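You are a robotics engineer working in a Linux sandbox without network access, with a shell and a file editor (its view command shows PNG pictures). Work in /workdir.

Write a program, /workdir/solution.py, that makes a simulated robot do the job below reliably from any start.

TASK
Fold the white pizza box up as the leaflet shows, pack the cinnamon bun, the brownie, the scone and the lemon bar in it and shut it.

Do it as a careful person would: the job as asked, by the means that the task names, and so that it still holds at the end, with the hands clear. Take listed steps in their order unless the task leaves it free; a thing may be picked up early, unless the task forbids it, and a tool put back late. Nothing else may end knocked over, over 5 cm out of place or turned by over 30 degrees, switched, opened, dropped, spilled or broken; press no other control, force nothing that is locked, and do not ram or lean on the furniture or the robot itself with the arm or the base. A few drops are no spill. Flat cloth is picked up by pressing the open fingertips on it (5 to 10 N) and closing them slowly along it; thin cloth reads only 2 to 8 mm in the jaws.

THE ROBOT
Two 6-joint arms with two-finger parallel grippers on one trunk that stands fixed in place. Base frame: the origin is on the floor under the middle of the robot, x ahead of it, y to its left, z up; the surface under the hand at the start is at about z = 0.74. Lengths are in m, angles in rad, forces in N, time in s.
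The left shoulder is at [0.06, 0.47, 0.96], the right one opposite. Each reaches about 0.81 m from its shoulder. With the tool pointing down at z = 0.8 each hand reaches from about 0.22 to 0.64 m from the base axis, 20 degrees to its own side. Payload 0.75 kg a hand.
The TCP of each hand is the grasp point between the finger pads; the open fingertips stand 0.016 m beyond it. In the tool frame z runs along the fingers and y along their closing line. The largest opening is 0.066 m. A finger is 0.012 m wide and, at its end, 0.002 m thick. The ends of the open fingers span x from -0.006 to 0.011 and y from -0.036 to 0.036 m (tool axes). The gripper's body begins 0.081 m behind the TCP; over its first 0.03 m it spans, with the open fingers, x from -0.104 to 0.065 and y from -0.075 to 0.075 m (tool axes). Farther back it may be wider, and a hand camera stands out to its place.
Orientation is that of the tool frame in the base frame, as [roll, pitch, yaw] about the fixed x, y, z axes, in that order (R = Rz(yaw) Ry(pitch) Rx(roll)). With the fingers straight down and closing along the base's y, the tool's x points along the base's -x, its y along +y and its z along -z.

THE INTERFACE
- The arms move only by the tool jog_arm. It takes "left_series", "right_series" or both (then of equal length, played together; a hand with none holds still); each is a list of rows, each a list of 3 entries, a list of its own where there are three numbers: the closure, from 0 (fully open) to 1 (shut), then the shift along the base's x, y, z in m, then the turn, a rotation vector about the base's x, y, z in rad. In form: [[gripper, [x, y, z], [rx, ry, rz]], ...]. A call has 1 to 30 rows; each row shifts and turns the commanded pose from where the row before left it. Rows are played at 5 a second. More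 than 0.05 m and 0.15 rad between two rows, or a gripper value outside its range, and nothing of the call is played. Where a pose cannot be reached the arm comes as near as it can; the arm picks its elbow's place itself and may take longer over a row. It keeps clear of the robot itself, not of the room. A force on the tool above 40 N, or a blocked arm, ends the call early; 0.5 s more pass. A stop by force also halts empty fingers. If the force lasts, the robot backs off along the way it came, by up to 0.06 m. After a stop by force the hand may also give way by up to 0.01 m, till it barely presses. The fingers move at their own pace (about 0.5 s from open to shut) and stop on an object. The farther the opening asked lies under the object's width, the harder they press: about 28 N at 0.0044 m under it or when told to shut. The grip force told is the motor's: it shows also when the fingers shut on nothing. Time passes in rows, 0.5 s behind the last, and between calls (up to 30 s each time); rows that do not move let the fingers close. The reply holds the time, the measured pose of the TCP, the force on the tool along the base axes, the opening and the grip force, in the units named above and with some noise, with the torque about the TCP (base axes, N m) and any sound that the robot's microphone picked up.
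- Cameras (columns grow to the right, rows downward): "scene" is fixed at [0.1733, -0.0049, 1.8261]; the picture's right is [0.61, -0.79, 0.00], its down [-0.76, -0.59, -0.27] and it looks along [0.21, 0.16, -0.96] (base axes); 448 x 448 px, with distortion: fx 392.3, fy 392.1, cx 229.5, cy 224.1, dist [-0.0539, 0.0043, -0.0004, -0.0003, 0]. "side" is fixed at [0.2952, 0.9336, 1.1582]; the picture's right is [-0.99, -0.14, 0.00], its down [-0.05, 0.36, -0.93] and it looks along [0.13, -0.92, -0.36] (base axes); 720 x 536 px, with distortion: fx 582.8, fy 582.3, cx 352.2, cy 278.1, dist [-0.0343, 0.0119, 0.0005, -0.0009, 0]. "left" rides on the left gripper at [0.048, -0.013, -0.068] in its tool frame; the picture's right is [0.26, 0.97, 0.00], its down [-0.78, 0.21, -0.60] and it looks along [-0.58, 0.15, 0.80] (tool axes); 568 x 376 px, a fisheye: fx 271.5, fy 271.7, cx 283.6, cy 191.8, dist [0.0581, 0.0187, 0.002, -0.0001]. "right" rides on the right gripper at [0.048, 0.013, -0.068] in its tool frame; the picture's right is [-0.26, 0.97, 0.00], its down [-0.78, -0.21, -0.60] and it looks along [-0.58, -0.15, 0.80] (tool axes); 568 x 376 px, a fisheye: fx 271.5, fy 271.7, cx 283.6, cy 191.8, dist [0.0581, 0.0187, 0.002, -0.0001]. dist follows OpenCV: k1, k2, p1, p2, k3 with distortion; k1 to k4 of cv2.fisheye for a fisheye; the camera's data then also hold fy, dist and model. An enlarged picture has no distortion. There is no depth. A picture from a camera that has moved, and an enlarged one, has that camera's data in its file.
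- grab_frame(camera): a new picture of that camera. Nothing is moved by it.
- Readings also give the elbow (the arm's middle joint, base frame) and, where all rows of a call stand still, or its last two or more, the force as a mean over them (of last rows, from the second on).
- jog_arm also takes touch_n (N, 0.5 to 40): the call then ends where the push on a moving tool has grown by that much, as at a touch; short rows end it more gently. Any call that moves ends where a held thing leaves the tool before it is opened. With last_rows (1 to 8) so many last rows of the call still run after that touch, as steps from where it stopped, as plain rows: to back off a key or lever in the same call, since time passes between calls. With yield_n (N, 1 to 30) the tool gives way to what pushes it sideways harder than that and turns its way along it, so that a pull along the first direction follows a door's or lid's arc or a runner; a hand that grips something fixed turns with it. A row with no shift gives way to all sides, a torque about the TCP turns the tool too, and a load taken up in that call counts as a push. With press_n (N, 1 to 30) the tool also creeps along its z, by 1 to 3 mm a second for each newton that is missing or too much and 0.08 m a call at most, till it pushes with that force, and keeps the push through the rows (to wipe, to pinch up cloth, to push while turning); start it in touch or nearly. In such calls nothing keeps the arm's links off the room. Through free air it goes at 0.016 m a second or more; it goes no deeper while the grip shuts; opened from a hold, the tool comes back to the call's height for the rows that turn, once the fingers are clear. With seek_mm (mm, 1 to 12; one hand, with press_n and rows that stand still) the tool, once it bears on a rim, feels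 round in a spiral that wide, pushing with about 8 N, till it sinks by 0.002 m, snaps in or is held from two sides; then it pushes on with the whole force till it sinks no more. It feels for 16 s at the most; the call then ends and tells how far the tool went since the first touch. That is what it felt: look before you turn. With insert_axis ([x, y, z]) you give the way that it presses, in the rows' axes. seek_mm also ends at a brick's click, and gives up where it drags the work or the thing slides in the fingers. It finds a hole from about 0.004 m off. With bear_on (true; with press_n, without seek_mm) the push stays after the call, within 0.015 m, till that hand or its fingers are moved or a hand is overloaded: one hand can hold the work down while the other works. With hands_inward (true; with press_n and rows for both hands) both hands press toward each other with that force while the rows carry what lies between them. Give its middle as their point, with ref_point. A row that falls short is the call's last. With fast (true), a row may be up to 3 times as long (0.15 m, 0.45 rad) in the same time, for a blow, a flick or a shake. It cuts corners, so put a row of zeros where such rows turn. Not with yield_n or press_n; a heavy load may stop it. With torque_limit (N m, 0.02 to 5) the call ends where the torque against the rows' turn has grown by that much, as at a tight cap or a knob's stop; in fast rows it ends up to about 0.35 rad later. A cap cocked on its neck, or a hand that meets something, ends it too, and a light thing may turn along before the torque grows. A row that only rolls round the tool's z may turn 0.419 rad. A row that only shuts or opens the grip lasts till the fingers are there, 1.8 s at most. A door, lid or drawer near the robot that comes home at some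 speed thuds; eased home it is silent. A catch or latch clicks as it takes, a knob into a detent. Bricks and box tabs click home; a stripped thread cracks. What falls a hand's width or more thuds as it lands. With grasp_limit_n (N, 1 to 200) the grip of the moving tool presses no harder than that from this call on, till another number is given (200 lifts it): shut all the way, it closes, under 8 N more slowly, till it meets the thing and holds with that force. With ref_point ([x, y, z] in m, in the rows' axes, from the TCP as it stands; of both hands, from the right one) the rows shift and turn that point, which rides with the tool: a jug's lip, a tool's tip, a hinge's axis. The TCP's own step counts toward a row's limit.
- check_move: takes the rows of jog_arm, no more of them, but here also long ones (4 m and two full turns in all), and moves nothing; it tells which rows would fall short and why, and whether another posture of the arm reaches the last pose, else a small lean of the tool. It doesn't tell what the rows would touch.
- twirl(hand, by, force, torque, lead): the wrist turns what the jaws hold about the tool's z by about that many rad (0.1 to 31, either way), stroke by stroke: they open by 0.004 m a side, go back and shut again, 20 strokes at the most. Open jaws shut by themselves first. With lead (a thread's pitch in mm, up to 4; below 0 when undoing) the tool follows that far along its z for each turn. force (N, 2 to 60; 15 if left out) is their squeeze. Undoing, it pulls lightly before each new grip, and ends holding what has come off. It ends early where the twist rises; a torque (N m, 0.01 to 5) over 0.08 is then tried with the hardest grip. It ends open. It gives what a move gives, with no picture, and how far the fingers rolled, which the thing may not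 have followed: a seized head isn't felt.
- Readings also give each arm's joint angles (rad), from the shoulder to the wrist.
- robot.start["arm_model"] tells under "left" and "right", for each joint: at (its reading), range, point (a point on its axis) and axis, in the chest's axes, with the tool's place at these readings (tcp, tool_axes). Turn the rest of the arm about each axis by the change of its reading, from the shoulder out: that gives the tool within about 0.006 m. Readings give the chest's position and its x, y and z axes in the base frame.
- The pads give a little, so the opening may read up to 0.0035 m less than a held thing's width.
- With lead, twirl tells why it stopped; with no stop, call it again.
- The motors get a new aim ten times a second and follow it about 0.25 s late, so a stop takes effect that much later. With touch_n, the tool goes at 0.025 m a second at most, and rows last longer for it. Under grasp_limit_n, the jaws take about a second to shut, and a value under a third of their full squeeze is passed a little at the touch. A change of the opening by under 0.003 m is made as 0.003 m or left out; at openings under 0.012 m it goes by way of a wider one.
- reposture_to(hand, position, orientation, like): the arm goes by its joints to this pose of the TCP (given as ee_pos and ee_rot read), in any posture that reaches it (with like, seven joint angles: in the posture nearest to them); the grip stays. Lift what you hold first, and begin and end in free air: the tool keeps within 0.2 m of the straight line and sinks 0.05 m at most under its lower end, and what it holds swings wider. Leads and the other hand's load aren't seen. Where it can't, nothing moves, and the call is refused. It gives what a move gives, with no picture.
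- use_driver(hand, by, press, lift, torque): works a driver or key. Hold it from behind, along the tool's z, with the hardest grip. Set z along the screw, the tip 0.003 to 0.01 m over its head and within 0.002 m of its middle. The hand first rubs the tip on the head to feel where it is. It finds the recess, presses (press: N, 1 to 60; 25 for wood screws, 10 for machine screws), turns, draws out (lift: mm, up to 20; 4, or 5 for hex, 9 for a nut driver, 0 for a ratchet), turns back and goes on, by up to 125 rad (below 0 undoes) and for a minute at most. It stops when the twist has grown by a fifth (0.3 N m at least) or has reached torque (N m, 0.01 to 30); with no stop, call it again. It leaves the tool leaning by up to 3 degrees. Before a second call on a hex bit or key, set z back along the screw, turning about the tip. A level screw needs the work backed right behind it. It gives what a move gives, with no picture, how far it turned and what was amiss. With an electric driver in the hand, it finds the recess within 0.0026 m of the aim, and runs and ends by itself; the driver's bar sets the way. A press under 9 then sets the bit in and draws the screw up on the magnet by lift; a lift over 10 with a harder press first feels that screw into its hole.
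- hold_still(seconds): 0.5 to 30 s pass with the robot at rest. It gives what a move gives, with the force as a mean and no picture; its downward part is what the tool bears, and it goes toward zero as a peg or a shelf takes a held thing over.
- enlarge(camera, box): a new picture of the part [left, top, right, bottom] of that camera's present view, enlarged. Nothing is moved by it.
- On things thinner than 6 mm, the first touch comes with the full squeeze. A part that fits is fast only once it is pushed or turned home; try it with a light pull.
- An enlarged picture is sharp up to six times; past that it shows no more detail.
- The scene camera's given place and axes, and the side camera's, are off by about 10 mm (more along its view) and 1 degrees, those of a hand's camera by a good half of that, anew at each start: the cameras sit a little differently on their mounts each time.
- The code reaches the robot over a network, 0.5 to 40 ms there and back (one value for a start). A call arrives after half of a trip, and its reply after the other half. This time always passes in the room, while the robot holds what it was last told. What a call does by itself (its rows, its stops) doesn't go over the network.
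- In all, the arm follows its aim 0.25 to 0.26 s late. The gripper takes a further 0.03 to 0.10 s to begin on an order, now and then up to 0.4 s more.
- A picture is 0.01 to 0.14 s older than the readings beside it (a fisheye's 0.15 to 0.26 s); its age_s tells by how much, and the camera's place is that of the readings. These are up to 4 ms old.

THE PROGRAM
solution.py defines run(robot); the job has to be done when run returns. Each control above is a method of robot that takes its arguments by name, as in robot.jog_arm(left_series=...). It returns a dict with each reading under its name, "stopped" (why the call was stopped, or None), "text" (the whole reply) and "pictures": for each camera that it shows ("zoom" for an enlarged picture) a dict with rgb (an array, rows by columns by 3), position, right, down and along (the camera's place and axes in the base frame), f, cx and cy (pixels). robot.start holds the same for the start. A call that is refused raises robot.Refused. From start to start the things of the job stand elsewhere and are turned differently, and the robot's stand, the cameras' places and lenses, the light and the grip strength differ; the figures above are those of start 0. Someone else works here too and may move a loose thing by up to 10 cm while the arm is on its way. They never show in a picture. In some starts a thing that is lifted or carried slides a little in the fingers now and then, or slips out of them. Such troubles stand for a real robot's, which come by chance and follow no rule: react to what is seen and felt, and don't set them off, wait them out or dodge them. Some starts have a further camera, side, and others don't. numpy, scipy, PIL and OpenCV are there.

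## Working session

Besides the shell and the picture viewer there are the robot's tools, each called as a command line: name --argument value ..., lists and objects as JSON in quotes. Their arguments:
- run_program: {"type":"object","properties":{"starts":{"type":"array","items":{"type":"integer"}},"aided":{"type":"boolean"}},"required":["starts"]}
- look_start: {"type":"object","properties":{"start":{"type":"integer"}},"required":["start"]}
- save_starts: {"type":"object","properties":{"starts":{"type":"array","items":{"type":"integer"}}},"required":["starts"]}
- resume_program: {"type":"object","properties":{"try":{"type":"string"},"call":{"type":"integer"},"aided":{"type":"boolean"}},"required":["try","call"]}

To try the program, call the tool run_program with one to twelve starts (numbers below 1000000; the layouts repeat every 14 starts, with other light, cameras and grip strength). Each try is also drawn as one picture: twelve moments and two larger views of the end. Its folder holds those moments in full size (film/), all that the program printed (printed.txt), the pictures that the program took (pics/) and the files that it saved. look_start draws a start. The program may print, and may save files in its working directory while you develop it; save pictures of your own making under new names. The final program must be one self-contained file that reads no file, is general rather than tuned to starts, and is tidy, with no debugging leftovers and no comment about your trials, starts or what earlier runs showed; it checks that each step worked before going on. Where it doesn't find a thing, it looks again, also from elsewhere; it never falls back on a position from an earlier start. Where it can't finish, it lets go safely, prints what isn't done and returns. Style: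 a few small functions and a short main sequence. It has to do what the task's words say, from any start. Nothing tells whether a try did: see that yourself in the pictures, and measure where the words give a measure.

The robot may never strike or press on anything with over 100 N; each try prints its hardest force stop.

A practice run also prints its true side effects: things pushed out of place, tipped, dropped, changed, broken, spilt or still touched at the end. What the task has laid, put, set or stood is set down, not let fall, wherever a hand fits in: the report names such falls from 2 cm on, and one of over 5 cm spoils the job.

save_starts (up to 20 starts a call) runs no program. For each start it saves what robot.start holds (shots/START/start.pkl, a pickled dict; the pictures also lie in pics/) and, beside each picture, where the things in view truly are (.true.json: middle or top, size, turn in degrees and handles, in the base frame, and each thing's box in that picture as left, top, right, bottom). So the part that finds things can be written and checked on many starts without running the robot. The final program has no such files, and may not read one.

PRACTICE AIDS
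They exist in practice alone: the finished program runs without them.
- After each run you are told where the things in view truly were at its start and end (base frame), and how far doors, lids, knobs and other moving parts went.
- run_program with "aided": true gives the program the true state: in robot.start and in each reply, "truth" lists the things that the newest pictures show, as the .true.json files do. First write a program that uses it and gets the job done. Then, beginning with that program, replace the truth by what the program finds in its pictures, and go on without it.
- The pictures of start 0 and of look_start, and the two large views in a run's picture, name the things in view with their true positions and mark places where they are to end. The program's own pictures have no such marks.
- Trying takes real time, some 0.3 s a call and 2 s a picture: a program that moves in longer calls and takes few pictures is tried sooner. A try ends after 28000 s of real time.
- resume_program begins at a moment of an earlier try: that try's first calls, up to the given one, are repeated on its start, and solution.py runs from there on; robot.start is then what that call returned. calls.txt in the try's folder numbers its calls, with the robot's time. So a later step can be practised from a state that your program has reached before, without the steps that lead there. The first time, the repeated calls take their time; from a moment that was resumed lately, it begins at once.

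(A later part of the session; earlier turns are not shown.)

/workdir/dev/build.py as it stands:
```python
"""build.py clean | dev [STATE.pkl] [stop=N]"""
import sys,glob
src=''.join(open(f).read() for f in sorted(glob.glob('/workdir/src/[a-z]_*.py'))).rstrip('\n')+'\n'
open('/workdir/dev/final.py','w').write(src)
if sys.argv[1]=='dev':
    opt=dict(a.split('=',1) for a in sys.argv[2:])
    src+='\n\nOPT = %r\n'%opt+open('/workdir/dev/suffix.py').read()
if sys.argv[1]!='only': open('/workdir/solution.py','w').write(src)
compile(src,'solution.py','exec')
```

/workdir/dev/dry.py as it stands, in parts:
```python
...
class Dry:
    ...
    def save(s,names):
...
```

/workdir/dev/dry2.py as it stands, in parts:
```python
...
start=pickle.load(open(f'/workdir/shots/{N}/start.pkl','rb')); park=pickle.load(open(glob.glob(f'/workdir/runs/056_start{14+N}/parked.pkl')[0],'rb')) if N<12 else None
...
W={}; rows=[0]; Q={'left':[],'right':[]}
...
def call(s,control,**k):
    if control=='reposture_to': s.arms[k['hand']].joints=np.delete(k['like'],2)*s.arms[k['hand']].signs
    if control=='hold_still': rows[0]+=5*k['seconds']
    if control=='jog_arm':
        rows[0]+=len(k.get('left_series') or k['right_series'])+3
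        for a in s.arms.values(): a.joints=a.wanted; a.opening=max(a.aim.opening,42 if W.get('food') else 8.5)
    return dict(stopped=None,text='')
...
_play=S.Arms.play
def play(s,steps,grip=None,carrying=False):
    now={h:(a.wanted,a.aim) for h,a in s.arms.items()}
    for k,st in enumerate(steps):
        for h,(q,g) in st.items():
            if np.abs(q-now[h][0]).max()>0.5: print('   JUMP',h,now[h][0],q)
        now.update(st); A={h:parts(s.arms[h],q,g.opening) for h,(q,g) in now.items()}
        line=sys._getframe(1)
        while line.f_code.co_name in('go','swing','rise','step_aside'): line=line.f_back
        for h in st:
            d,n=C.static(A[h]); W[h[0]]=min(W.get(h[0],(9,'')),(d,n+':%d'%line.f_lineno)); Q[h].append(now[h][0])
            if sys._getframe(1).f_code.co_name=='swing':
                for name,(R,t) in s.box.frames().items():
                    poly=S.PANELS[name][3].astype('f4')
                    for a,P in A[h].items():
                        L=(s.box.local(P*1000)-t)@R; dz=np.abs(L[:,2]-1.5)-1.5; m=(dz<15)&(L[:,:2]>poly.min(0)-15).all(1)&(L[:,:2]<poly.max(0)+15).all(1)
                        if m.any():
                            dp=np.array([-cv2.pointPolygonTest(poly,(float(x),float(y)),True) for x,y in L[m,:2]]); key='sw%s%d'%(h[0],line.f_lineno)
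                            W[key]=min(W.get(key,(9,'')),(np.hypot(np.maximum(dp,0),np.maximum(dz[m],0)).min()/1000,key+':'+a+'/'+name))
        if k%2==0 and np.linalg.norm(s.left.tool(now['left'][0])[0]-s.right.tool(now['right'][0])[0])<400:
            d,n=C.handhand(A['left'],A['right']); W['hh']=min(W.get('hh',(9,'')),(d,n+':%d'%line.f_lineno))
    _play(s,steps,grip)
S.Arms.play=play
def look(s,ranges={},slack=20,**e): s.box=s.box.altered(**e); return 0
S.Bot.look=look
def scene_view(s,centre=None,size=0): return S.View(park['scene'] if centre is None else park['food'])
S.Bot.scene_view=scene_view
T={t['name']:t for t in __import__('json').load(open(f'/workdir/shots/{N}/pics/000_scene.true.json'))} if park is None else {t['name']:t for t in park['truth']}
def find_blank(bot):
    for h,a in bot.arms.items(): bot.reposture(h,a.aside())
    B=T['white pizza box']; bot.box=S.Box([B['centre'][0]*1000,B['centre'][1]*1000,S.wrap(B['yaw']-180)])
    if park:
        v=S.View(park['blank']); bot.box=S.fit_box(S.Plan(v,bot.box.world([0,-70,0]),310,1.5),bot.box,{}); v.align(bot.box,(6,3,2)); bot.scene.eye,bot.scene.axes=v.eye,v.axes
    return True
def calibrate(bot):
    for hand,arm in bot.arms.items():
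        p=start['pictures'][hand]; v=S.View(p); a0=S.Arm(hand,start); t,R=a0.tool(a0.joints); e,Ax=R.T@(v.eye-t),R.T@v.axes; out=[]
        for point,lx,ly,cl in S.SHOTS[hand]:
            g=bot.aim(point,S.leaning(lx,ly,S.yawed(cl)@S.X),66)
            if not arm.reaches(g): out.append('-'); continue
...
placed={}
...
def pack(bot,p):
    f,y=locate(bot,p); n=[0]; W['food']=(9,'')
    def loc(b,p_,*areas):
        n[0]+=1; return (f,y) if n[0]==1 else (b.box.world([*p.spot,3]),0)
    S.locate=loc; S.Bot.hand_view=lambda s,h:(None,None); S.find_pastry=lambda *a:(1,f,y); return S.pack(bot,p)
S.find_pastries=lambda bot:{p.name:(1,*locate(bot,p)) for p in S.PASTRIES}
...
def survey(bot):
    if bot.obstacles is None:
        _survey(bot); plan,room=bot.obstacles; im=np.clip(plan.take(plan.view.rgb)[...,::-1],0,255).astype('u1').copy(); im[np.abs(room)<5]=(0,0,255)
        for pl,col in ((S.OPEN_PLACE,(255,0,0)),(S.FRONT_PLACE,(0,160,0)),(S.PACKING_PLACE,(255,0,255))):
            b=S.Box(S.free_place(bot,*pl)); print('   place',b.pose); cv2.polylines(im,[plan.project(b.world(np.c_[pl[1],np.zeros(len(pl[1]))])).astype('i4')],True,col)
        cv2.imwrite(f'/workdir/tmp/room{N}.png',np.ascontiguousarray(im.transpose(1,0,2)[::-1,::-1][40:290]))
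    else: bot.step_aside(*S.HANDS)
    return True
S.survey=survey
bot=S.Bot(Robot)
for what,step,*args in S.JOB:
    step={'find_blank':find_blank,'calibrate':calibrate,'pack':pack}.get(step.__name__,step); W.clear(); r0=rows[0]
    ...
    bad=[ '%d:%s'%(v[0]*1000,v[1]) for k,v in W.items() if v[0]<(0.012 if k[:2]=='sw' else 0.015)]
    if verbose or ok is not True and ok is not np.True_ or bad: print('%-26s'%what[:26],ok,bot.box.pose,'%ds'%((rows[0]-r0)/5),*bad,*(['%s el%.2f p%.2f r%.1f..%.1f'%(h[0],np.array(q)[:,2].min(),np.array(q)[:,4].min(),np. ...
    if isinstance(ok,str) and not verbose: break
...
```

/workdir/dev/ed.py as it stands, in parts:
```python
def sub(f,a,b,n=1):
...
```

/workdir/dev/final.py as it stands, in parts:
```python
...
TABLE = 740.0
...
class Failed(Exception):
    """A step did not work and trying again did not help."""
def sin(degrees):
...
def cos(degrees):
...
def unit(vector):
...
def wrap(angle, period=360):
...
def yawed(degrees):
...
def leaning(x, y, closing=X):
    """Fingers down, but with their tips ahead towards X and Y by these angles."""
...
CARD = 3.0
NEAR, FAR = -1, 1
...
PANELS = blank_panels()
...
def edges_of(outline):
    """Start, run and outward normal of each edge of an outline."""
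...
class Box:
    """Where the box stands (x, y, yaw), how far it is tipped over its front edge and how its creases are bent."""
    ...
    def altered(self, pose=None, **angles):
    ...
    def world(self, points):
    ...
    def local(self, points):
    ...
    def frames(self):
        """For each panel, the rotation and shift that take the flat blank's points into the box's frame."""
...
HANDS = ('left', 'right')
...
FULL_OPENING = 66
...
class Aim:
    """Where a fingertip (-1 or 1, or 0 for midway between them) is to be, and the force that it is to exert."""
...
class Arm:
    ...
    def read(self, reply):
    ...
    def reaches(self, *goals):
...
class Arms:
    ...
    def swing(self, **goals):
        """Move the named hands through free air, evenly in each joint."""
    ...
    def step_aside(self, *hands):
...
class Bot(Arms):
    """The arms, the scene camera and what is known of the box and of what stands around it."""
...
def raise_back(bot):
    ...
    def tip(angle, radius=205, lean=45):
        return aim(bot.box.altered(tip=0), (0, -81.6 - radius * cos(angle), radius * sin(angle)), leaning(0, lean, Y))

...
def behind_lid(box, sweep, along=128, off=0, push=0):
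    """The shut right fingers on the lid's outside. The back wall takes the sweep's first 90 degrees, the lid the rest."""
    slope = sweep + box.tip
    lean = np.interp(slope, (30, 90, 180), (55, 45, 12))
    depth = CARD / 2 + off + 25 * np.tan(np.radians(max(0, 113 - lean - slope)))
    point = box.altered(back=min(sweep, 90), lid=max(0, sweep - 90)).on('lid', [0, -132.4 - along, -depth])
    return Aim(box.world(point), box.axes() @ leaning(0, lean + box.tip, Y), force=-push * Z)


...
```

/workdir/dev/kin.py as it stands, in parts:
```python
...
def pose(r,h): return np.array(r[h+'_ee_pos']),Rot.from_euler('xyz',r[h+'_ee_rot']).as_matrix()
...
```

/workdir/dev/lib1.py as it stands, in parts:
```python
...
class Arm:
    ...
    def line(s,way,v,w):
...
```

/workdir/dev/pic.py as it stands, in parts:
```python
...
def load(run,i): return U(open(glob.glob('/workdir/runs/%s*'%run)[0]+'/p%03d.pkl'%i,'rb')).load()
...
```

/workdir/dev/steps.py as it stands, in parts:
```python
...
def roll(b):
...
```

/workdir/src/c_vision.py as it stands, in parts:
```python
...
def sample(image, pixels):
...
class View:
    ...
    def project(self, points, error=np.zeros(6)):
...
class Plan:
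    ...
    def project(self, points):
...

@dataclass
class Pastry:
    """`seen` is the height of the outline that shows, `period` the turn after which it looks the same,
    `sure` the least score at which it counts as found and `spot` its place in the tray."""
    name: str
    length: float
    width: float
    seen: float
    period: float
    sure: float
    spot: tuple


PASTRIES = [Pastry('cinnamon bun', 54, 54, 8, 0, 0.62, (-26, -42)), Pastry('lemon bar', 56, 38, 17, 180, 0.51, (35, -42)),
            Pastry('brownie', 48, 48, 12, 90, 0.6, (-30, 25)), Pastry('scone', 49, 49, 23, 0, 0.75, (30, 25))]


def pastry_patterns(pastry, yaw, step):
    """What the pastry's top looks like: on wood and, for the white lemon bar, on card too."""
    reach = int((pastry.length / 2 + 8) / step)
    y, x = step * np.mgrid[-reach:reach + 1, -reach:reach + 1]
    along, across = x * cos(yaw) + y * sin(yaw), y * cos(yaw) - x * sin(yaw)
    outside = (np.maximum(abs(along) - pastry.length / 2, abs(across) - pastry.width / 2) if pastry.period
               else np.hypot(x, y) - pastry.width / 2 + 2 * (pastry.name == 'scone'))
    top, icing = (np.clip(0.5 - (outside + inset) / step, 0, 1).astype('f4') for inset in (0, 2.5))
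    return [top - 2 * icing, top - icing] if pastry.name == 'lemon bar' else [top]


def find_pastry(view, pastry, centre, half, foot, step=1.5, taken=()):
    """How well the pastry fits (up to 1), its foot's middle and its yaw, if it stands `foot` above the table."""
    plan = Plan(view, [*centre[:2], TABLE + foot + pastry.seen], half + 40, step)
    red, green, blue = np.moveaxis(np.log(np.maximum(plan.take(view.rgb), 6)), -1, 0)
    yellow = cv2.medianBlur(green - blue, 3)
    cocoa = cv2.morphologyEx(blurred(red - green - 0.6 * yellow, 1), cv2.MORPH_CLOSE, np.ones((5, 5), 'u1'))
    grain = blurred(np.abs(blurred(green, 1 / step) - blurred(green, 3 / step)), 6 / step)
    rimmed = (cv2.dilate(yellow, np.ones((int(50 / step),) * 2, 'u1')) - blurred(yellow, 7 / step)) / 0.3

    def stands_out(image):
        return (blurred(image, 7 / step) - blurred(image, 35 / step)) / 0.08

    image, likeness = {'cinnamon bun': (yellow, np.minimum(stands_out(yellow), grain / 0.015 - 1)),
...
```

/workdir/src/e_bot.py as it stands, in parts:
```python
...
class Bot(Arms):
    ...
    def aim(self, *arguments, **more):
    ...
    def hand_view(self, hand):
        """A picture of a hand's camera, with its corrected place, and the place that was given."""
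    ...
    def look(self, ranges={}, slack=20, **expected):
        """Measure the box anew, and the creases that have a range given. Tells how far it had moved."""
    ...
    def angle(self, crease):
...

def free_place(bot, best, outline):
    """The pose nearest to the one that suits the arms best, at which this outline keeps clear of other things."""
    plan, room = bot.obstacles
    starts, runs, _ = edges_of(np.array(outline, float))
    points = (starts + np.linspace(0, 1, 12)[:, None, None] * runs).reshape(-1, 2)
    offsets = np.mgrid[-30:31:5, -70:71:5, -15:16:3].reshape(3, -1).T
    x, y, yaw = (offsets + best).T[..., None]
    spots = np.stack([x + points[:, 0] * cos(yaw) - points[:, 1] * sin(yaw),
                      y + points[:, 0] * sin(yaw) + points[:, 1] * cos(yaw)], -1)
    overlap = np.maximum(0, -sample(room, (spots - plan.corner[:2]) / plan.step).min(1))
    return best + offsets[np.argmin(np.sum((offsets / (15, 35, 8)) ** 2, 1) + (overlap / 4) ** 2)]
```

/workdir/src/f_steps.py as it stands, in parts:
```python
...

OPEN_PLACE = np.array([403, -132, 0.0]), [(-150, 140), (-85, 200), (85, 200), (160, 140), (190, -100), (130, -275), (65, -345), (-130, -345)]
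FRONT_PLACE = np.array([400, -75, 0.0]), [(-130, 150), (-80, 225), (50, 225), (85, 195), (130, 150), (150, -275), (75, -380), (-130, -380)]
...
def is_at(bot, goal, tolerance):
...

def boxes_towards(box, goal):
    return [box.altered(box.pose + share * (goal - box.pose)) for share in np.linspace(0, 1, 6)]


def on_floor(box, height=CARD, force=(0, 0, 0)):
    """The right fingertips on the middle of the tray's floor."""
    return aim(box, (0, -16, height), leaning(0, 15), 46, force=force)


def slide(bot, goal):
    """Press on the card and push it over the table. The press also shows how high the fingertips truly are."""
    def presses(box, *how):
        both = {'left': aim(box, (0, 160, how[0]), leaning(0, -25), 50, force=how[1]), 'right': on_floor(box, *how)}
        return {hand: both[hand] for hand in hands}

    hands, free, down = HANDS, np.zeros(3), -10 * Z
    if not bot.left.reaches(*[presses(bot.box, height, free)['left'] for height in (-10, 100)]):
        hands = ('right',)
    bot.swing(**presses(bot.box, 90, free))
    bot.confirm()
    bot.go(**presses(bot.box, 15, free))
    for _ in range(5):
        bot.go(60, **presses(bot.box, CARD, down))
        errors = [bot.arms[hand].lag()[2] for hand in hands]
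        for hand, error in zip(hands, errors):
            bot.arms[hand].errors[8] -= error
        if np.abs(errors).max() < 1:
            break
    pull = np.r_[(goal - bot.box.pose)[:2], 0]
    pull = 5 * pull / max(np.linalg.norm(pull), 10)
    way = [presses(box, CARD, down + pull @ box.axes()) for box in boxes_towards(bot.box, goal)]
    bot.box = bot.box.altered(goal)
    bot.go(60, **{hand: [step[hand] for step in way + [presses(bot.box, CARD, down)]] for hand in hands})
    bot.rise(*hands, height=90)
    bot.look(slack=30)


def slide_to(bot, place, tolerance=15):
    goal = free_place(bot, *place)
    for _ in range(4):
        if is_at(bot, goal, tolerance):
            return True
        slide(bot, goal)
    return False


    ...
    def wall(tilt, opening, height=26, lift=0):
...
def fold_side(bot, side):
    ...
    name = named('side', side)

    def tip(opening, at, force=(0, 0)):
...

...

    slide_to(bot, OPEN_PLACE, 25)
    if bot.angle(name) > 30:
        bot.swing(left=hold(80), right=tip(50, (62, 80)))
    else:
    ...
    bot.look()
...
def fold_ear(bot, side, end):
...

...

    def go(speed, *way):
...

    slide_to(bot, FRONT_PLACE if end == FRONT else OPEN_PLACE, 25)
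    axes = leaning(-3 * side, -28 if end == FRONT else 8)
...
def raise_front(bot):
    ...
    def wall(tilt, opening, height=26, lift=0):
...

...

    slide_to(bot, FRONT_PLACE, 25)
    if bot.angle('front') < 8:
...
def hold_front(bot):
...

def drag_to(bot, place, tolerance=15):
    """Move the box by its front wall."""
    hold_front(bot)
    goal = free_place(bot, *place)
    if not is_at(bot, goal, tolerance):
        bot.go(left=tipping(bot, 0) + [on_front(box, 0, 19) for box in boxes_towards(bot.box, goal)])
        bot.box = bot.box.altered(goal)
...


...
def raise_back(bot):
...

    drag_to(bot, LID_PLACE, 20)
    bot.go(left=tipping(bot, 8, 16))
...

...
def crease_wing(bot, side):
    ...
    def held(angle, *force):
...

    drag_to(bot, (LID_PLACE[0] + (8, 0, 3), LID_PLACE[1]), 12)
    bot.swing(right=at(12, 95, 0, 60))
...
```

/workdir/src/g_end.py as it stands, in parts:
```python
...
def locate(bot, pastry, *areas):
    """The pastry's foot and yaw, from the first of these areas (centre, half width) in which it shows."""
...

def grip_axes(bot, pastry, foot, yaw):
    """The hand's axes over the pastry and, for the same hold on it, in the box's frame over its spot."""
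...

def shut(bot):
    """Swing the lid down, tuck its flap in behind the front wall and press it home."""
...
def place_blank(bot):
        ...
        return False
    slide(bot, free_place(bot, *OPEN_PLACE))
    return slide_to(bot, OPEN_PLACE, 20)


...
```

```bash
cd /workdir && cat dev/ed.py && cat > tmp/e1.py <<'E'
import sys; sys.path.append('dev')
from ed import sub
import re
s=open('src/e_bot.py').read()
s=s[:s.index('def free_place')].rstrip('\n')+'\n\n\n'
open('src/e_bot.py','w').write(s)
s=open('src/f_steps.py').read()
a,b=s.index('OPEN_PLACE = '),s.index('def boxes_towards')
s=s[:a]+'''@dataclass
class Place:
    """The box's pose that suits the arms best, the bounds within which they still reach, the limit
    of the left arm's stretch, and the outline that the box and the fingers need on the table."""
    best: tuple
    low: tuple
    high: tuple
    stretch: float
    outline: list

    def drawback(self, bot, poses):
        plan, room = bot.obstacles
        starts, runs, _ = edges_of(np.array(self.outline, float))
        across, along = (starts + np.linspace(0, 1, 12)[:, None, None] * runs).reshape(-1, 2).T
        x, y, yaw = poses.T[..., None]
        spots = np.stack([x + across * cos(yaw) - along * sin(yaw), y + across * sin(yaw) + along * cos(yaw)], -1)
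        excess = np.c_[np.maximum(self.low - poses, poses - self.high) * (1, 1, 3),
                       x - y - 4 * np.minimum(yaw, 0) - self.stretch,
                       -0.5 * sample(room, (spots - plan.corner[:2]) / plan.step).min(1)]
        return np.sum(((poses - self.best) / (15, 35, 8)) ** 2, 1) + np.sum((np.maximum(excess, 0) / 3) ** 2, 1)

    def goal(self, bot):
        poses = np.mgrid[tuple(slice(low, high + 1, step) for low, high, step in zip(self.low, self.high, (4, 4, 1.0)))]
        poses = poses.reshape(3, -1).T
        return poses[self.drawback(bot, poses).argmin()]

    def holds_box(self, bot):
        now, best = self.drawback(bot, np.array([bot.box.pose, self.goal(bot)]))
        return now < best + 3


LID_OUTLINE = [(120, -268), (62, -345), (-120, -345)]
FLAT_PLACE = Place((404, -132, 0), (400, -144, -4), (428, -80, 6), 556,
                   [(-150, 140), (-78, 196), (78, 196), (130, 140), (148, -20), *LID_OUTLINE])
OPEN_PLACE = replace(FLAT_PLACE, low=(372, -144, -8))
FRONT_PLACE = Place((400, -75, 0), (372, -99, -6), (416, -35, 4), 482,
                    [(-130, 150), (-60, 222), (20, 222), (78, 196), (125, 135), *LID_OUTLINE])
LID_PLACE = Place((397, -70, -5), (369, -102, -13), (409, -30, 0), 530, [(-90, 110), (90, 110), (150, -275), (75, -380), (-130, -380)])
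WING_PLACE = replace(LID_PLACE, best=(405, -70, -2), low=(393, -86, -8), high=(417, -30, 2))
PACKING_PLACE = Place((390, 20, 0), (366, -24, -8), (410, 40, 6), 410, [(-88, 100), (88, 100), (100, -300), (-100, -300)])


'''+s[b:]
open('src/f_steps.py','w').write(s)
sub('src/f_steps.py','''def on_floor(box, height=CARD, force=(0, 0, 0)):
    """The right fingertips on the middle of the tray's floor."""
    return aim(box, (0, -16, height), leaning(0, 15), 46, force=force)
''','''def on_floor(box, height=CARD, force=(0, 0, 0), twist=0):
    """The right fingertips on the middle of the tray's floor."""
    return aim(box, (0, -16, height), yawed(twist) @ leaning(0, 15), 46, force=force)
''')
sub('src/f_steps.py',"""'right': on_floor(box, *how)}""","""'right': on_floor(box, *how, twist)}""")
sub('src/f_steps.py',"""    hands, free, down = HANDS, np.zeros(3), -10 * Z
    if not bot.left.reaches(*[presses(bot.box, height, free)['left'] for height in (-10, 100)]):
""","""    hands, free, down, twist = HANDS, np.zeros(3), -10 * Z, max(0, -15 - bot.box.pose[2])
    if not bot.left.reaches(*[presses(box, height, free)['left'] for box in boxes_towards(bot.box, goal) for height in (-10, 100)]):
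""")
sub('src/f_steps.py','''def slide_to(bot, place, tolerance=15):
    goal = free_place(bot, *place)
    for _ in range(4):
        if is_at(bot, goal, tolerance):
            return True
        slide(bot, goal)
    return False
''','''def slide_to(bot, place):
    for _ in range(3):
        if not place.holds_box(bot):
            slide(bot, place.goal(bot))
''')
sub('src/f_steps.py','''    slide_to(bot, OPEN_PLACE, 25)
    if bot.angle(name) > 30:''','''    slide_to(bot, FLAT_PLACE if side == NEAR else OPEN_PLACE)
    if bot.angle(name) > 30:''')
sub('src/f_steps.py','else OPEN_PLACE, 25)','else OPEN_PLACE)')
sub('src/f_steps.py','slide_to(bot, FRONT_PLACE, 25)','slide_to(bot, FRONT_PLACE)')
sub('src/f_steps.py','''def drag_to(bot, place, tolerance=15):
    """Move the box by its front wall."""
    hold_front(bot)
    goal = free_place(bot, *place)
    if not is_at(bot, goal, tolerance):
''','''def drag_to(bot, place):
    """Move the box by its front wall."""
    hold_front(bot)
    if not place.holds_box(bot):
        goal = place.goal(bot)
''')
s=open('src/f_steps.py').read().replace('drag_to(bot, LID_PLACE, 20)','drag_to(bot, LID_PLACE)').replace('drag_to(bot, (LID_PLACE[0] + (8, 0, 3), LID_PLACE[1]), 12)','drag_to(bot, WING_PLACE)')
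open('src/f_steps.py','w').write(s)
sub('src/g_end.py','''    slide(bot, free_place(bot, *OPEN_PLACE))
    return slide_to(bot, OPEN_PLACE, 20)
''','''    slide(bot, FLAT_PLACE.goal(bot))
    slide_to(bot, FLAT_PLACE)
    return True
''')
s=open('src/g_end.py').read()
a,b=s.index('def grip_axes'),s.index('def shut')
s=s[:a]+'''def choose_hold(bot, pastry, foot, yaw):
    """The hand's axes over the pastry, its axes in the box's frame over the pastry's spot, and the width held."""
    facing = np.degrees(np.arctan2(*(foot - bot.left.shoulder)[1::-1])) + 90
    for quarter, width in ((0, pastry.width), (90, pastry.length)):
        closing = facing + (wrap(yaw + 90 + quarter - facing, pastry.period) if pastry.period else 0)
        for lean in (15, 20, 25, 30, 35):
            here, there = (yawed(angle) @ leaning(0, -lean) for angle in (closing, quarter))
            if bot.left.reaches(Aim(foot + 6 * (yawed(facing - 90) @ X), here), bot.aim((pastry.spot[0] + 6, pastry.spot[1], 0), there)):
                return here, there, width
    raise Failed(f'the {pastry.name} is out of reach')


def pack(bot, pastry):
    """Carry the pastry to its spot with a light grip, and set it down there."""
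    def pick(height, opening=0):
        return Aim(foot + height * Z, axes, opening)

    def put(height, opening=0):
        return bot.aim((*pastry.spot, CARD + height), axes_in_box, opening)

    def carry(speed, *way):
        if abs(bot.left.opening + 4 - width) > 10:
            raise Failed(f'the {pastry.name} is not in the fingers')
        bot.go(speed, carrying=True, left=list(way))

    foot, yaw = locate(bot, pastry, (bot.board, 110), (bot.box.pose, 50), ((bot.box.pose[:2] + bot.board) / 2, 330))
    axes, axes_in_box, width = choose_hold(bot, pastry, foot, yaw)
    bot.swing(left=pick(80, FULL_OPENING))
    bot.go(left=[pick(height, FULL_OPENING) for height in (50, 36)])
    score, seen, _ = find_pastry(bot.hand_view('left')[0], pastry, foot, 25, foot[2] - TABLE, 1)
    onward, across, _ = (seen - foot) @ axes
    if score < 0.35 or abs(onward) > 15 or abs(across) > 12:
        raise Failed(f'the {pastry.name} is not under the hand')
    foot = foot + across * axes[:, 1]
    bot.go(left=[pick(height, FULL_OPENING) for height in (36, 25, 9)])
    bot.go(grip=4, left=[pick(9)] * 8)
    carry(150, pick(72), put(82))
    if bot.look() > 6:
        carry(150, put(82))
    carry(100, put(30))
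    carry(40, put(11))
    bot.go(left=[put(11, width + 7)] * 3 + [put(82, width + 7)])
    bot.step_aside('left')
    foot, _ = locate(bot, pastry, (bot.box.pose, 50))
    return np.abs(bot.box.local(foot)[:2] - pastry.spot).max() < 15


'''+s[b:]
open('src/g_end.py','w').write(s)
sub('src/c_vision.py','0.51, (35, -42))','0.51, (35, -37))')
sub('src/c_vision.py','0.75, (30, 25))','0.75, (30, 27))')

# dry run: obstacles
sub('dev/dry2.py',"""        for pl,col in ((S.OPEN_PLACE,(255,0,0)),(S.FRONT_PLACE,(0,160,0)),(S.PACKING_PLACE,(255,0,255))):
            b=S.Box(S.free_place(bot,*pl)); print('   place',b.pose); cv2.polylines(im,[plan.project(b.world(np.c_[pl[1],np.zeros(len(pl[1]))])).astype('i4')],True,col)""",
"""        for pl,col in ((S.FLAT_PLACE,(255,0,0)),(S.FRONT_PLACE,(0,160,0)),(S.LID_PLACE,(0,0,0)),(S.PACKING_PLACE,(255,0,255))):
            b=S.Box(pl.goal(bot)); print('   place',b.pose,pl.drawback(bot,b.pose[None]),end=''); cv2.polylines(im,[plan.project(b.world(np.c_[pl.outline,np.zeros(len(pl.outline))])).astype('i4')],True,col)
        print()""")
sub('dev/dry2.py',"""            if sys._getframe(1).f_code.co_name=='swing':
""","""            for a,P in A[h].items():
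                for n,d in things(P*1000): W[n]=min(W.get(n,(9,'')),(d/1000,'%s:%s/%s:%d'%(h[0],a,n,line.f_lineno)))
            if sys._getframe(1).f_code.co_name=='swing':
""")
sub('dev/dry2.py',"""    _play(s,steps,grip)
""","""    _play(s,steps,grip)
    for b in S.boxes_towards(last[0],s.box.pose) if last else []:
        P=np.concatenate([s.box.altered(b.pose).world(np.c_[(o+np.linspace(0,1,20)[:,None,None]*(np.roll(o,-1,0)-o)).reshape(-1,2),np.zeros(20*len(o))]@R.T+t) for name,(R,t) in s.box.frames().items() for o in [S.PANELS[name][3]]])
        for n,d in things(P): W['c'+n]=min(W.get('c'+n,(9,'')),(d/1000+0.01,'card/%s(-10)'%n))
    last[:]=[s.box.altered()]
last=[]
LEAF={8:((774,-278),(412,-489)),9:((608,-218),(401,-578)),10:((623,-256),(317,-529)),12:((645,-135),(485,-529))}
def things(P):
    out=[]
    if N in LEAF:
        a,b=np.array(LEAF[N],float); u=np.r_[S.unit(b-a),0]; n=np.array([-u[1],u[0],0]); up=n*.5+S.Z*.866; L=(P-[*a,740])@np.c_[u,up,np.cross(u,up)]
        sg=np.sign(np.cross(u,up)@-n); off=np.hypot(np.maximum(np.abs(L[:,0]-210)-210,0),np.maximum(L[:,1]-297,0)); out.append(('leaflet',np.where(off>0,np.hypot(off,L[:,2]),sg*L[:,2]).min()))
    for n,t in T.items():
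        if 'pizza' in n or n in placed or n==W.get('food',(0,0,0))[-1]: continue
        L=np.abs((P-1000*np.array(t['centre']))@S.yawed(t['yaw']))-500*np.array(t['size']); L[:,2]=P[:,2]-1000*t['centre'][2]-500*t['size'][2]
        out.append((n[:5],np.where(L.max(1)<0,L.max(1),np.linalg.norm(np.maximum(L,0),axis=1)).min()))
    return out
""")
sub('dev/dry2.py',"""W['food']=(9,'')
""","""W['food']=(9,p.name)
""")
sub('dev/dry2.py',"S.find_pastry=lambda *a:(1,f,y); return S.pack(bot,p)","S.find_pastry=lambda *a:(1,f,y); h=S.choose_hold(bot,p,f,y); W['w']=(9,h[2]); print('   hold',p.name,'lean %.0f'%np.degrees(np.arccos(-h[0][2,2])),h[2]); ok=S.pack(bot,p); placed[p.name]=f; return ok")
sub('dev/dry2.py',"42 if W.get('food') else 8.5","W['w'][1]-4 if W.get('food') else 8.5")
E
python3 tmp/e1.py && python3 dev/build.py only && for n in 8 9; do echo == $n; python3 dev/dry2.py $n 2>&1 | tail -32; done
```

```text
def sub(f,a,b,n=1):
    f='/workdir/src/'+[x for x in __import__('os').listdir('/workdir/src') if x.startswith(f+'_')][0] if len(f)==1 else f
    s=open(f).read(); assert a in s,(f,a); assert n==0 or s.count(a)==1,('many',a); open(f,'w').write(s.replace(a,b))
== 8
   place [ 400. -136.   -3.] [5.1]   place [372. -59.   4.] [5.8]   place [397. -70.  -5.] [0.]   place [390.  16.   0.] [0.]
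slide the blank into reach True [ 400. -136.   -3.] 9s 14:card/leaflet(-10)
   left 326/119 208/61 151/49 268/83 290/83 243/95 150/56 241/102 144/49 144/21
   right 157/25 148/23 206/59 161/52 - 160/24 147/48 264/104 252/104 212/53
calibrate the arms         True [ 400. -136.   -3.] 54s 14:card/leaflet(-10)
place the blank            True [ 400. -136.   -3.] 10s 14:card/leaflet(-10)
fold the near side wall    True [ 400. -136.   -3.] 32s 2:rail/platform:966 14:card/leaflet(-10)
fold the far side wall     True [ 400. -136.   -3.] 44s 14:card/leaflet(-10)
fold the far back ear      True [ 400. -136.   -3.] 35s 14:card/leaflet(-10)
fold the near back ear     True [ 400. -136.   -3.] 35s 14:card/leaflet(-10)
fold the far front ear     True [372. -59.   4.] 42s 8:l:f+/brown:1003 14:card/leaflet(-10)
fold the near front ear    True [372. -59.   4.] 33s -1:rail/platform:1003
raise the front wall       True [372. -59.   4.] 36s 12:f-/fish:1050
roll the front wall over   True [372. -59.   4.] 41s 13:f-/fish:1064
raise the back wall        True [397. -70.  -5.] 39s -21:r:d405/leaflet:1139
turn the flap in           True [397. -70.  -5.] 23s 0:swr1189:f+/flap
   JUMP right [ 0.6  0.4  2.1 -0.9  0.4 -0.1] [ 0.7  0.4  2.2 -1.4  0.4  0.5]
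stand the lid up           True [390.  16.   0.] 36s -38:r:d405/leaflet:1241
   hold cinnamon bun lean 35 54
pack the cinnamon bun      True [390.  16.   0.] 20s 13:l:fish/brown:1306
   hold lemon bar lean 30 56
   hold brownie lean 15 48
   hold scone lean 15 49
total 720.6
== 9
   place [ 400. -128.   -3.] [1.6]   place [380. -99.   4.] [4.1]   place [397. -70.  -5.] [0.]   place [378.   4.   3.] [1.]
slide the blank into reach True [ 400. -128.   -3.] 11s 12:card/leaflet(-10) 3:card/box l(-10)
   left 324/117 206/61 150/49 267/82 290/83 240/94 151/56 242/102 144/49 144/21
   right 158/25 148/23 199/54 159/49 - 160/24 147/48 262/103 248/104 212/54
calibrate the arms         True [ 400. -128.   -3.] 52s 2:r:d405/box l:79 12:card/leaflet(-10) 3:card/box l(-10)
place the blank            True [ 400. -128.   -3.] 10s 12:card/leaflet(-10) 3:card/box l(-10)
fold the near side wall    True [ 400. -128.   -3.] 32s 2:rail/platform:966 12:card/leaflet(-10) 3:card/box l(-10)
fold the far side wall     True [ 400. -128.   -3.] 44s -32:r:d405/box l:946 12:card/leaflet(-10) 3:card/box l(-10)
fold the far back ear      True [ 400. -128.   -3.] 35s -10:r:d405/box l:999 12:card/leaflet(-10) 3:card/box l(-10)
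fold the near back ear     True [ 400. -128.   -3.] 35s 12:card/leaflet(-10) 3:card/box l(-10)
fold the far front ear     True [380. -99.   4.] 41s 10:l:f+/brown:1003 12:card/leaflet(-10) 3:card/box l(-10)
fold the near front ear    True [380. -99.   4.] 33s 1:rail/platform:1003
raise the front wall       True [380. -99.   4.] 36s 12:f-/fish:1050
roll the front wall over   True [380. -99.   4.] 41s 13:f-/fish:1064
raise the back wall        True [397. -70.  -5.] 39s 9:r:d405/leaflet:1139 -59:r:d405/box l:1139
turn the far wing in       True [397. -70.  -5.] 21s -65:r:rail/box l:1166
turn the flap in           True [397. -70.  -5.] 23s -1:r:d405/box l:1189 0:swr1189:f+/flap
   JUMP right [ 0.6  0.4  2.1 -0.9  0.4 -0.1] [ 0.7  0.4  2.2 -1.4  0.4  0.5]
crease the far wing        True [397. -70.  -5.] 28s 3:r:rail/box l:1209
stand the lid up           True [378.   4.   3.] 37s 5:r:d405/leaflet:1241 -60:r:d405/box l:1241
   hold cinnamon bun lean 25 54
   hold lemon bar lean 25 56
   hold brownie lean 15 48
   hold scone lean 15 49
shut the lid               True [378.   4.   3.] 50s -47:r:d405/box l:1332
total 720.0
```

```bash
cd /workdir && python3 -c "
import pickle,glob
for n in (22,23,24):
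    T=pickle.load(open(glob.glob(f'runs/056_start{n}/parked.pkl')[0],'rb'))['truth']
    print(n-14,[t for t in T if 'pizza' not in t['name'] and t['name'] not in ('cinnamon bun','brownie','scone','lemon bar')])
"; sed -i "s/if 'pizza' in n or n in placed/if 'pizza' in n or 'leaflet' in n or n in placed/" dev/dry2.py; sed -n '1139p;1241p' dev/final.py; python3 dev/dry2.py 8 v | tail -22 | cut -c1-200; python3 -c "
import pickle
s=pickle.load(open('shots/1/start.pkl','rb')); print([j['range'] for j in s['arm_model']['right']['joints']] if 'joints' in s['arm_model']['right'] else s['arm_model']['right'])"
```

```text
8 []
9 [{'name': 'box leaflet', 'centre': [0.587, -0.429, 0.873], 'size': [0.42, 0.193, 0.265], 'yaw': -121.0, 'tilt': 0, 'foot_top_z': [0.74, 1.005]}]
10 [{'name': 'box leaflet', 'centre': [0.531, -0.487, 0.873], 'size': [0.42, 0.193, 0.265], 'yaw': -137.0, 'tilt': 0, 'foot_top_z': [0.74, 1.005]}]
    bot.go(grip=200, right=[tip(20, 290, 25), tip(6, 275), tip(6, 225), tip(7)])
    bot.swing(right=at(0, 250, -110))
fold the far front ear     True [372. -59.   4.] 42s 8:l:f+/brown:1003 14:card/leaflet(-10) l el1.22 p0.45 r1.1..1.4 r el1.57 p0.60 r1.7..2.2
fold the near front ear    True [372. -59.   4.] 33s -1:rail/platform:1003 l el1.64 p0.25 r0.9..1.5 r el1.58 p0.68 r1.7..2.2
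raise the front wall       True [372. -59.   4.] 36s 12:f-/fish:1050 l el1.50 p0.43 r-0.8..1.5 r el1.58 p0.52 r1.7..2.6
roll the front wall over   True [372. -59.   4.] 41s 13:f-/fish:1064 l el1.03 p0.31 r-1.2..1.4 r el1.60 p0.59 r1.6..2.1
raise the back wall        True [397. -70.  -5.] 39s -21:r:d405/leaflet:1139 l el1.11 p0.61 r-1.2..1.3 r el1.72 p0.87 r-1.1..1.7
turn the far wing in       True [397. -70.  -5.] 21s l el1.27 p0.83 r-1.0..-1.0 r el1.10 p0.72 r1.6..2.7
turn the near wing in      True [397. -70.  -5.] 37s l el1.37 p0.56 r-0.9..-0.8 r el1.81 p0.47 r-1.2..1.7
turn the flap in           True [397. -70.  -5.] 23s 0:swr1189:f+/flap l el1.11 p0.67 r-1.0..-0.9 r el1.88 p0.55 r-0.0..1.7
   JUMP right [ 0.6  0.4  2.1 -0.9  0.4 -0.1] [ 0.7  0.4  2.2 -1.4  0.4  0.5]
crease the far wing        True [397. -70.  -5.] 28s r el1.65 p0.35 r-1.1..1.7
crease the near wing       True [397. -70.  -5.] 28s r el1.67 p0.59 r-1.2..1.7
stand the lid up           True [390.  16.   0.] 36s -38:r:d405/leaflet:1241 l el1.11 p0.70 r-1.1..1.4 r el1.80 p0.74 r-1.2..1.7
   hold cinnamon bun lean 35 54
pack the cinnamon bun      True [390.  16.   0.] 20s 13:l:fish/brown:1306 l el0.79 p0.52 r0.0..1.4
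   hold lemon bar lean 30 56
pack the lemon bar         True [390.  16.   0.] 22s l el0.67 p0.76 r-1.4..1.4
   hold brownie lean 15 48
pack the brownie           True [390.  16.   0.] 19s l el0.94 p0.73 r-0.3..1.4
   hold scone lean 15 49
pack the scone             True [390.  16.   0.] 19s l el1.02 p0.86 r0.0..1.4
shut the lid               True [390.  16.   0.] 49s l el1.64 p0.59 r-2.1..1.4 r el1.09 p0.69 r-0.8..1.7
total 720.6
{'at': [1.11631, 0.61279, 0.0, 1.04912, 0.00035, 1.50186, 1.10828], 'range': [[-3.05433, 3.05433], [-1.81514, 1.22173], [0.0, 0.0], [0.03491, 3.10669], [-3.05433, 3.05433], [-1.8326, 2.19911], [-3.05433, 3.05433]], 'point': [[0.06, -0.47, -0.048], [0.06, -0.47, 0.0], [0.06, -0.47, 0.0], [0.1571, -0.2712, 0.2112], [0.2446, -0.0922, 0.193], [0.2883, -0.0028, 0.1839], [0.2872, -0.0048, 0.0792]], 'axis': [[0.0, 0.0, 1.0], [-0.8985, 0.439, 0.0], [0.0, 0.0, 0.0], [-0.8985, 0.439, 0.0], [0.4372, 0.8948, -0.091], [-0.8985, 0.439, 0.0004], [-0.0101, -0.0198, -0.9998]], 'slides': [False, False, False, False, False, False, False], 'tcp': [0.2863, -0.0067, -0.0158], 'tool_axes': [[-0.9999, -0.0071, 0.0094], [-0.0073, 0.9998, -0.0197], [-0.0093, -0.0198, -0.9998]]}
```

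```bash
cd /workdir && cat > tmp/e2.py <<'E'
import sys; sys.path.append('dev')
from ed import sub
sub('f','leaning(0, lean, Y))','leaning(0, lean, -Y))')
sub('f','leaning(0, lean + box.tip, Y)','leaning(0, lean + box.tip, -Y)')
sub('f','(372, -99, -6), (416, -35, 4)','(376, -103, -6), (416, -35, 2)')
sub('dev/dry2.py',"9:((608,-218),(401,-578)),10:((623,-256),(317,-529))","9:((612,-199),(396,-559)),10:((619,-273),(312,-560))")
sub('dev/dry2.py',"up=n*.5+S.Z*.866","up=n*.454+S.Z*.891")
sub('dev/dry2.py',"    if verbose or ok is not True and ok is not np.True_ or bad:","    bad=[b for b in bad if b not in seen]; seen.update(bad)\n    if verbose or ok is not True and ok is not np.True_ or bad:")
sub('dev/dry2.py',"bot=S.Bot(Robot)\n","bot=S.Bot(Robot); seen=set()\n")
E
python3 tmp/e2.py && python3 dev/build.py only && for n in 8 9 1; do echo == $n; python3 dev/dry2.py $n 2>&1 | tail -32 | grep -v "^   left\|^   right"; done; python3 -c "
from PIL import Image
ims=[Image.open(f'tmp/room{s}.png') for s in (8,9)]
W=Image.new('RGB',(1400,500))
for i,m in enumerate(ims): W.paste(m.resize((700,500),Image.LANCZOS),(700*i,0))
W.save('tmp/m.png')"
```

```text
== 8
   place [ 400. -136.   -3.] [5.1]   place [ 376. -103.    2.] [6.1]   place [397. -70.  -5.] [0.]   place [390.  16.   0.] [0.]
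slide the blank into reach True [ 400. -136.   -3.] 9s 14:card/leaflet(-10)
fold the near side wall    True [ 400. -136.   -3.] 32s 2:rail/platform:966
fold the far front ear     True [ 376. -103.    2.] 41s 6:l:f+/brown:1003
fold the near front ear    True [ 376. -103.    2.] 33s 4:rail/platform:1003
raise the front wall       True [ 376. -103.    2.] 36s 12:f-/fish:1050
roll the front wall over   True [ 376. -103.    2.] 41s 13:f-/fish:1064
raise the back wall        FAILED the right hand cannot reach [ 381. -253.  917.] @[('raise_back', 1141), ('go', 599)] [397. -70.  -5.] 21s 13:r:fish/leaflet:1139
total 396.6
== 9
   place [ 400. -128.   -3.] [1.6]   place [ 376. -103.    2.] [4.3]   place [397. -70.  -5.] [0.]   place [378.   4.   3.] [1.]
slide the blank into reach True [ 400. -128.   -3.] 11s 3:card/leaflet(-10)
fold the near side wall    True [ 400. -128.   -3.] 32s 2:rail/platform:966
fold the far front ear     True [ 376. -103.    2.] 41s 14:l:f+/brown:1003
fold the near front ear    True [ 376. -103.    2.] 33s 4:rail/platform:1003
raise the front wall       True [ 376. -103.    2.] 36s 12:f-/fish:1050
roll the front wall over   True [ 376. -103.    2.] 41s 13:f-/fish:1064
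raise the back wall        FAILED the right hand cannot reach [ 381. -253.  917.] @[('raise_back', 1141), ('go', 599)] [397. -70.  -5.] 21s
total 396.0
== 1
   place [ 404. -132.    0.] [0.]   place [400. -75.   0.] [0.]   place [397. -70.  -5.] [0.]   place [390.  20.   0.] [0.]
fold the near side wall    True [ 404. -132.    0.] 32s 8:rail/platform:966
raise the front wall       True [400. -75.   0.] 36s 12:f-/fish:1050
roll the front wall over   True [400. -75.   0.] 41s 13:f-/fish:1064
raise the back wall        FAILED the right hand cannot reach [ 400. -243.  925.] @[('raise_back', 1141), ('go', 599)] [400. -75.   0.] 17s
total 391.2
```

View /workdir/tmp/m.png

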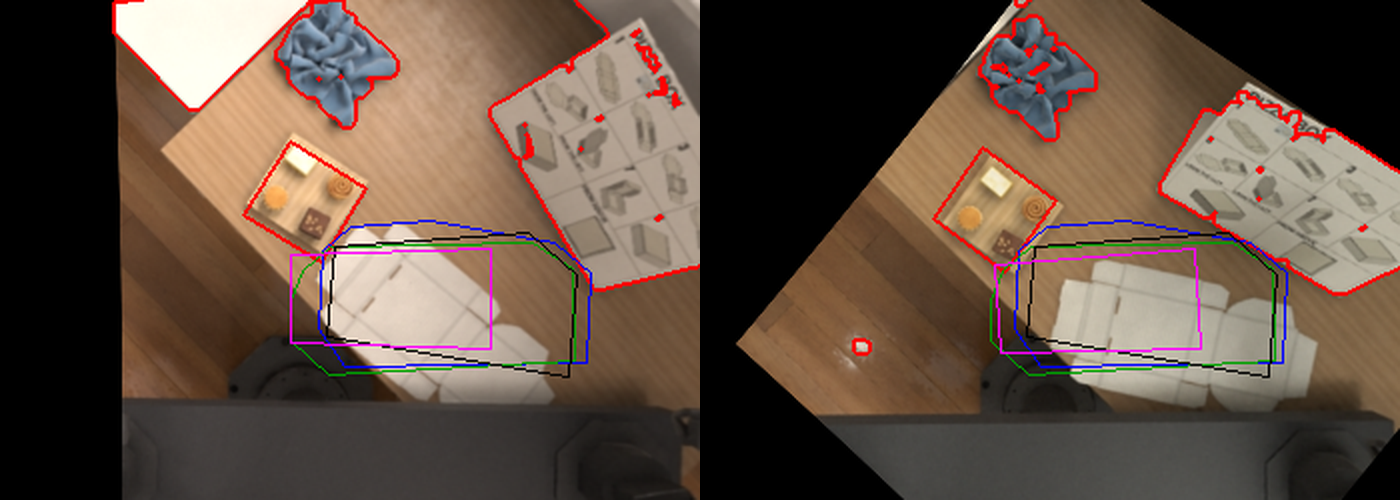

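```bash
cd /workdir && cat > tmp/e3.py <<'E'
import sys; sys.path.append('dev')
from ed import sub
sub('f','leaning(0, lean, -Y))','leaning(0, lean, Y))')
sub('f','leaning(0, lean + box.tip, -Y)','leaning(0, lean + box.tip, Y)')
sub('f','(150, -275), (75, -380), (-130, -380)]','(150, -275), (95, -450), (-70, -450)]')
# footing
sub('e','''    room = cv2.distanceTransform(1 - taken, cv2.DIST_L2, 5) - cv2.distanceTransform(taken, cv2.DIST_L2, 5)
    bot.obstacles = plan, room * plan.step
''','''    room = cv2.distanceTransform(1 - taken, cv2.DIST_L2, 5) - cv2.distanceTransform(taken, cv2.DIST_L2, 5)
    bot.obstacles = plan, room * plan.step
''')
E
python3 tmp/e3.py && python3 dev/build.py only && for n in 8 9; do echo == $n; python3 dev/dry2.py $n 2>&1 | tail -32 | grep -v "^   left\|^   right"; done; python3 - <<'E'
from PIL import Image
ims=[Image.open(f'/workdir/tmp/room{s}.png') for s in (0,1,2,3,4,5,6,7,10,11)]
W=Image.new('RGB',(1400,750))
for i,m in enumerate(ims): W.paste(m,(350*(i%4),250*(i//4)))
W.save('/workdir/tmp/m.png')
E
```

```text
== 8
   place [ 400. -136.   -3.] [5.1]   place [ 376. -103.    2.] [6.1]   place [393. -70. -12.] [0.9]   place [390.  16.   0.] [0.]
slide the blank into reach True [ 400. -136.   -3.] 9s 14:card/leaflet(-10)
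fold the near side wall    True [ 400. -136.   -3.] 32s 2:rail/platform:966
fold the far front ear     True [ 376. -103.    2.] 41s 6:l:f+/brown:1003
fold the near front ear    True [ 376. -103.    2.] 33s 4:rail/platform:1003
raise the front wall       True [ 376. -103.    2.] 36s 12:f-/fish:1050
roll the front wall over   True [ 376. -103.    2.] 41s 13:f-/fish:1064
raise the back wall        True [393. -70. -12.] 39s 14:r:d405/leaflet:1139
turn the flap in           True [393. -70. -12.] 23s 0:swr1189:f+/flap
stand the lid up           True [390.  16.   0.] 36s -5:r:d405/leaflet:1241
   hold cinnamon bun lean 35 54
pack the cinnamon bun      True [390.  16.   0.] 20s 13:l:fish/brown:1306
   hold lemon bar lean 30 56
   hold brownie lean 15 48
   hold scone lean 15 49
total 719.2
== 9
   place [ 400. -128.   -3.] [1.6]   place [ 376. -103.    2.] [4.3]   place [397. -62.  -8.] [0.2]   place [378.   4.   3.] [1.]
slide the blank into reach True [ 400. -128.   -3.] 11s 3:card/leaflet(-10)
fold the near side wall    True [ 400. -128.   -3.] 32s 2:rail/platform:966
fold the far front ear     True [ 376. -103.    2.] 41s 14:l:f+/brown:1003
fold the near front ear    True [ 376. -103.    2.] 33s 4:rail/platform:1003
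raise the front wall       True [ 376. -103.    2.] 36s 12:f-/fish:1050
roll the front wall over   True [ 376. -103.    2.] 41s 13:f-/fish:1064
raise the back wall        True [397. -62.  -8.] 39s 13:r:d405/leaflet:1139
turn the flap in           True [397. -62.  -8.] 23s 0:swr1189:f+/flap
   JUMP right [ 0.6  0.4  2.1 -0.9  0.4  0. ] [ 0.7  0.4  2.2 -1.4  0.4  0.5]
stand the lid up           True [378.   4.   3.] 37s 9:r:d405/leaflet:1241
   hold cinnamon bun lean 25 54
   hold lemon bar lean 25 56
   hold brownie lean 15 48
   hold scone lean 15 49
total 717.4
```

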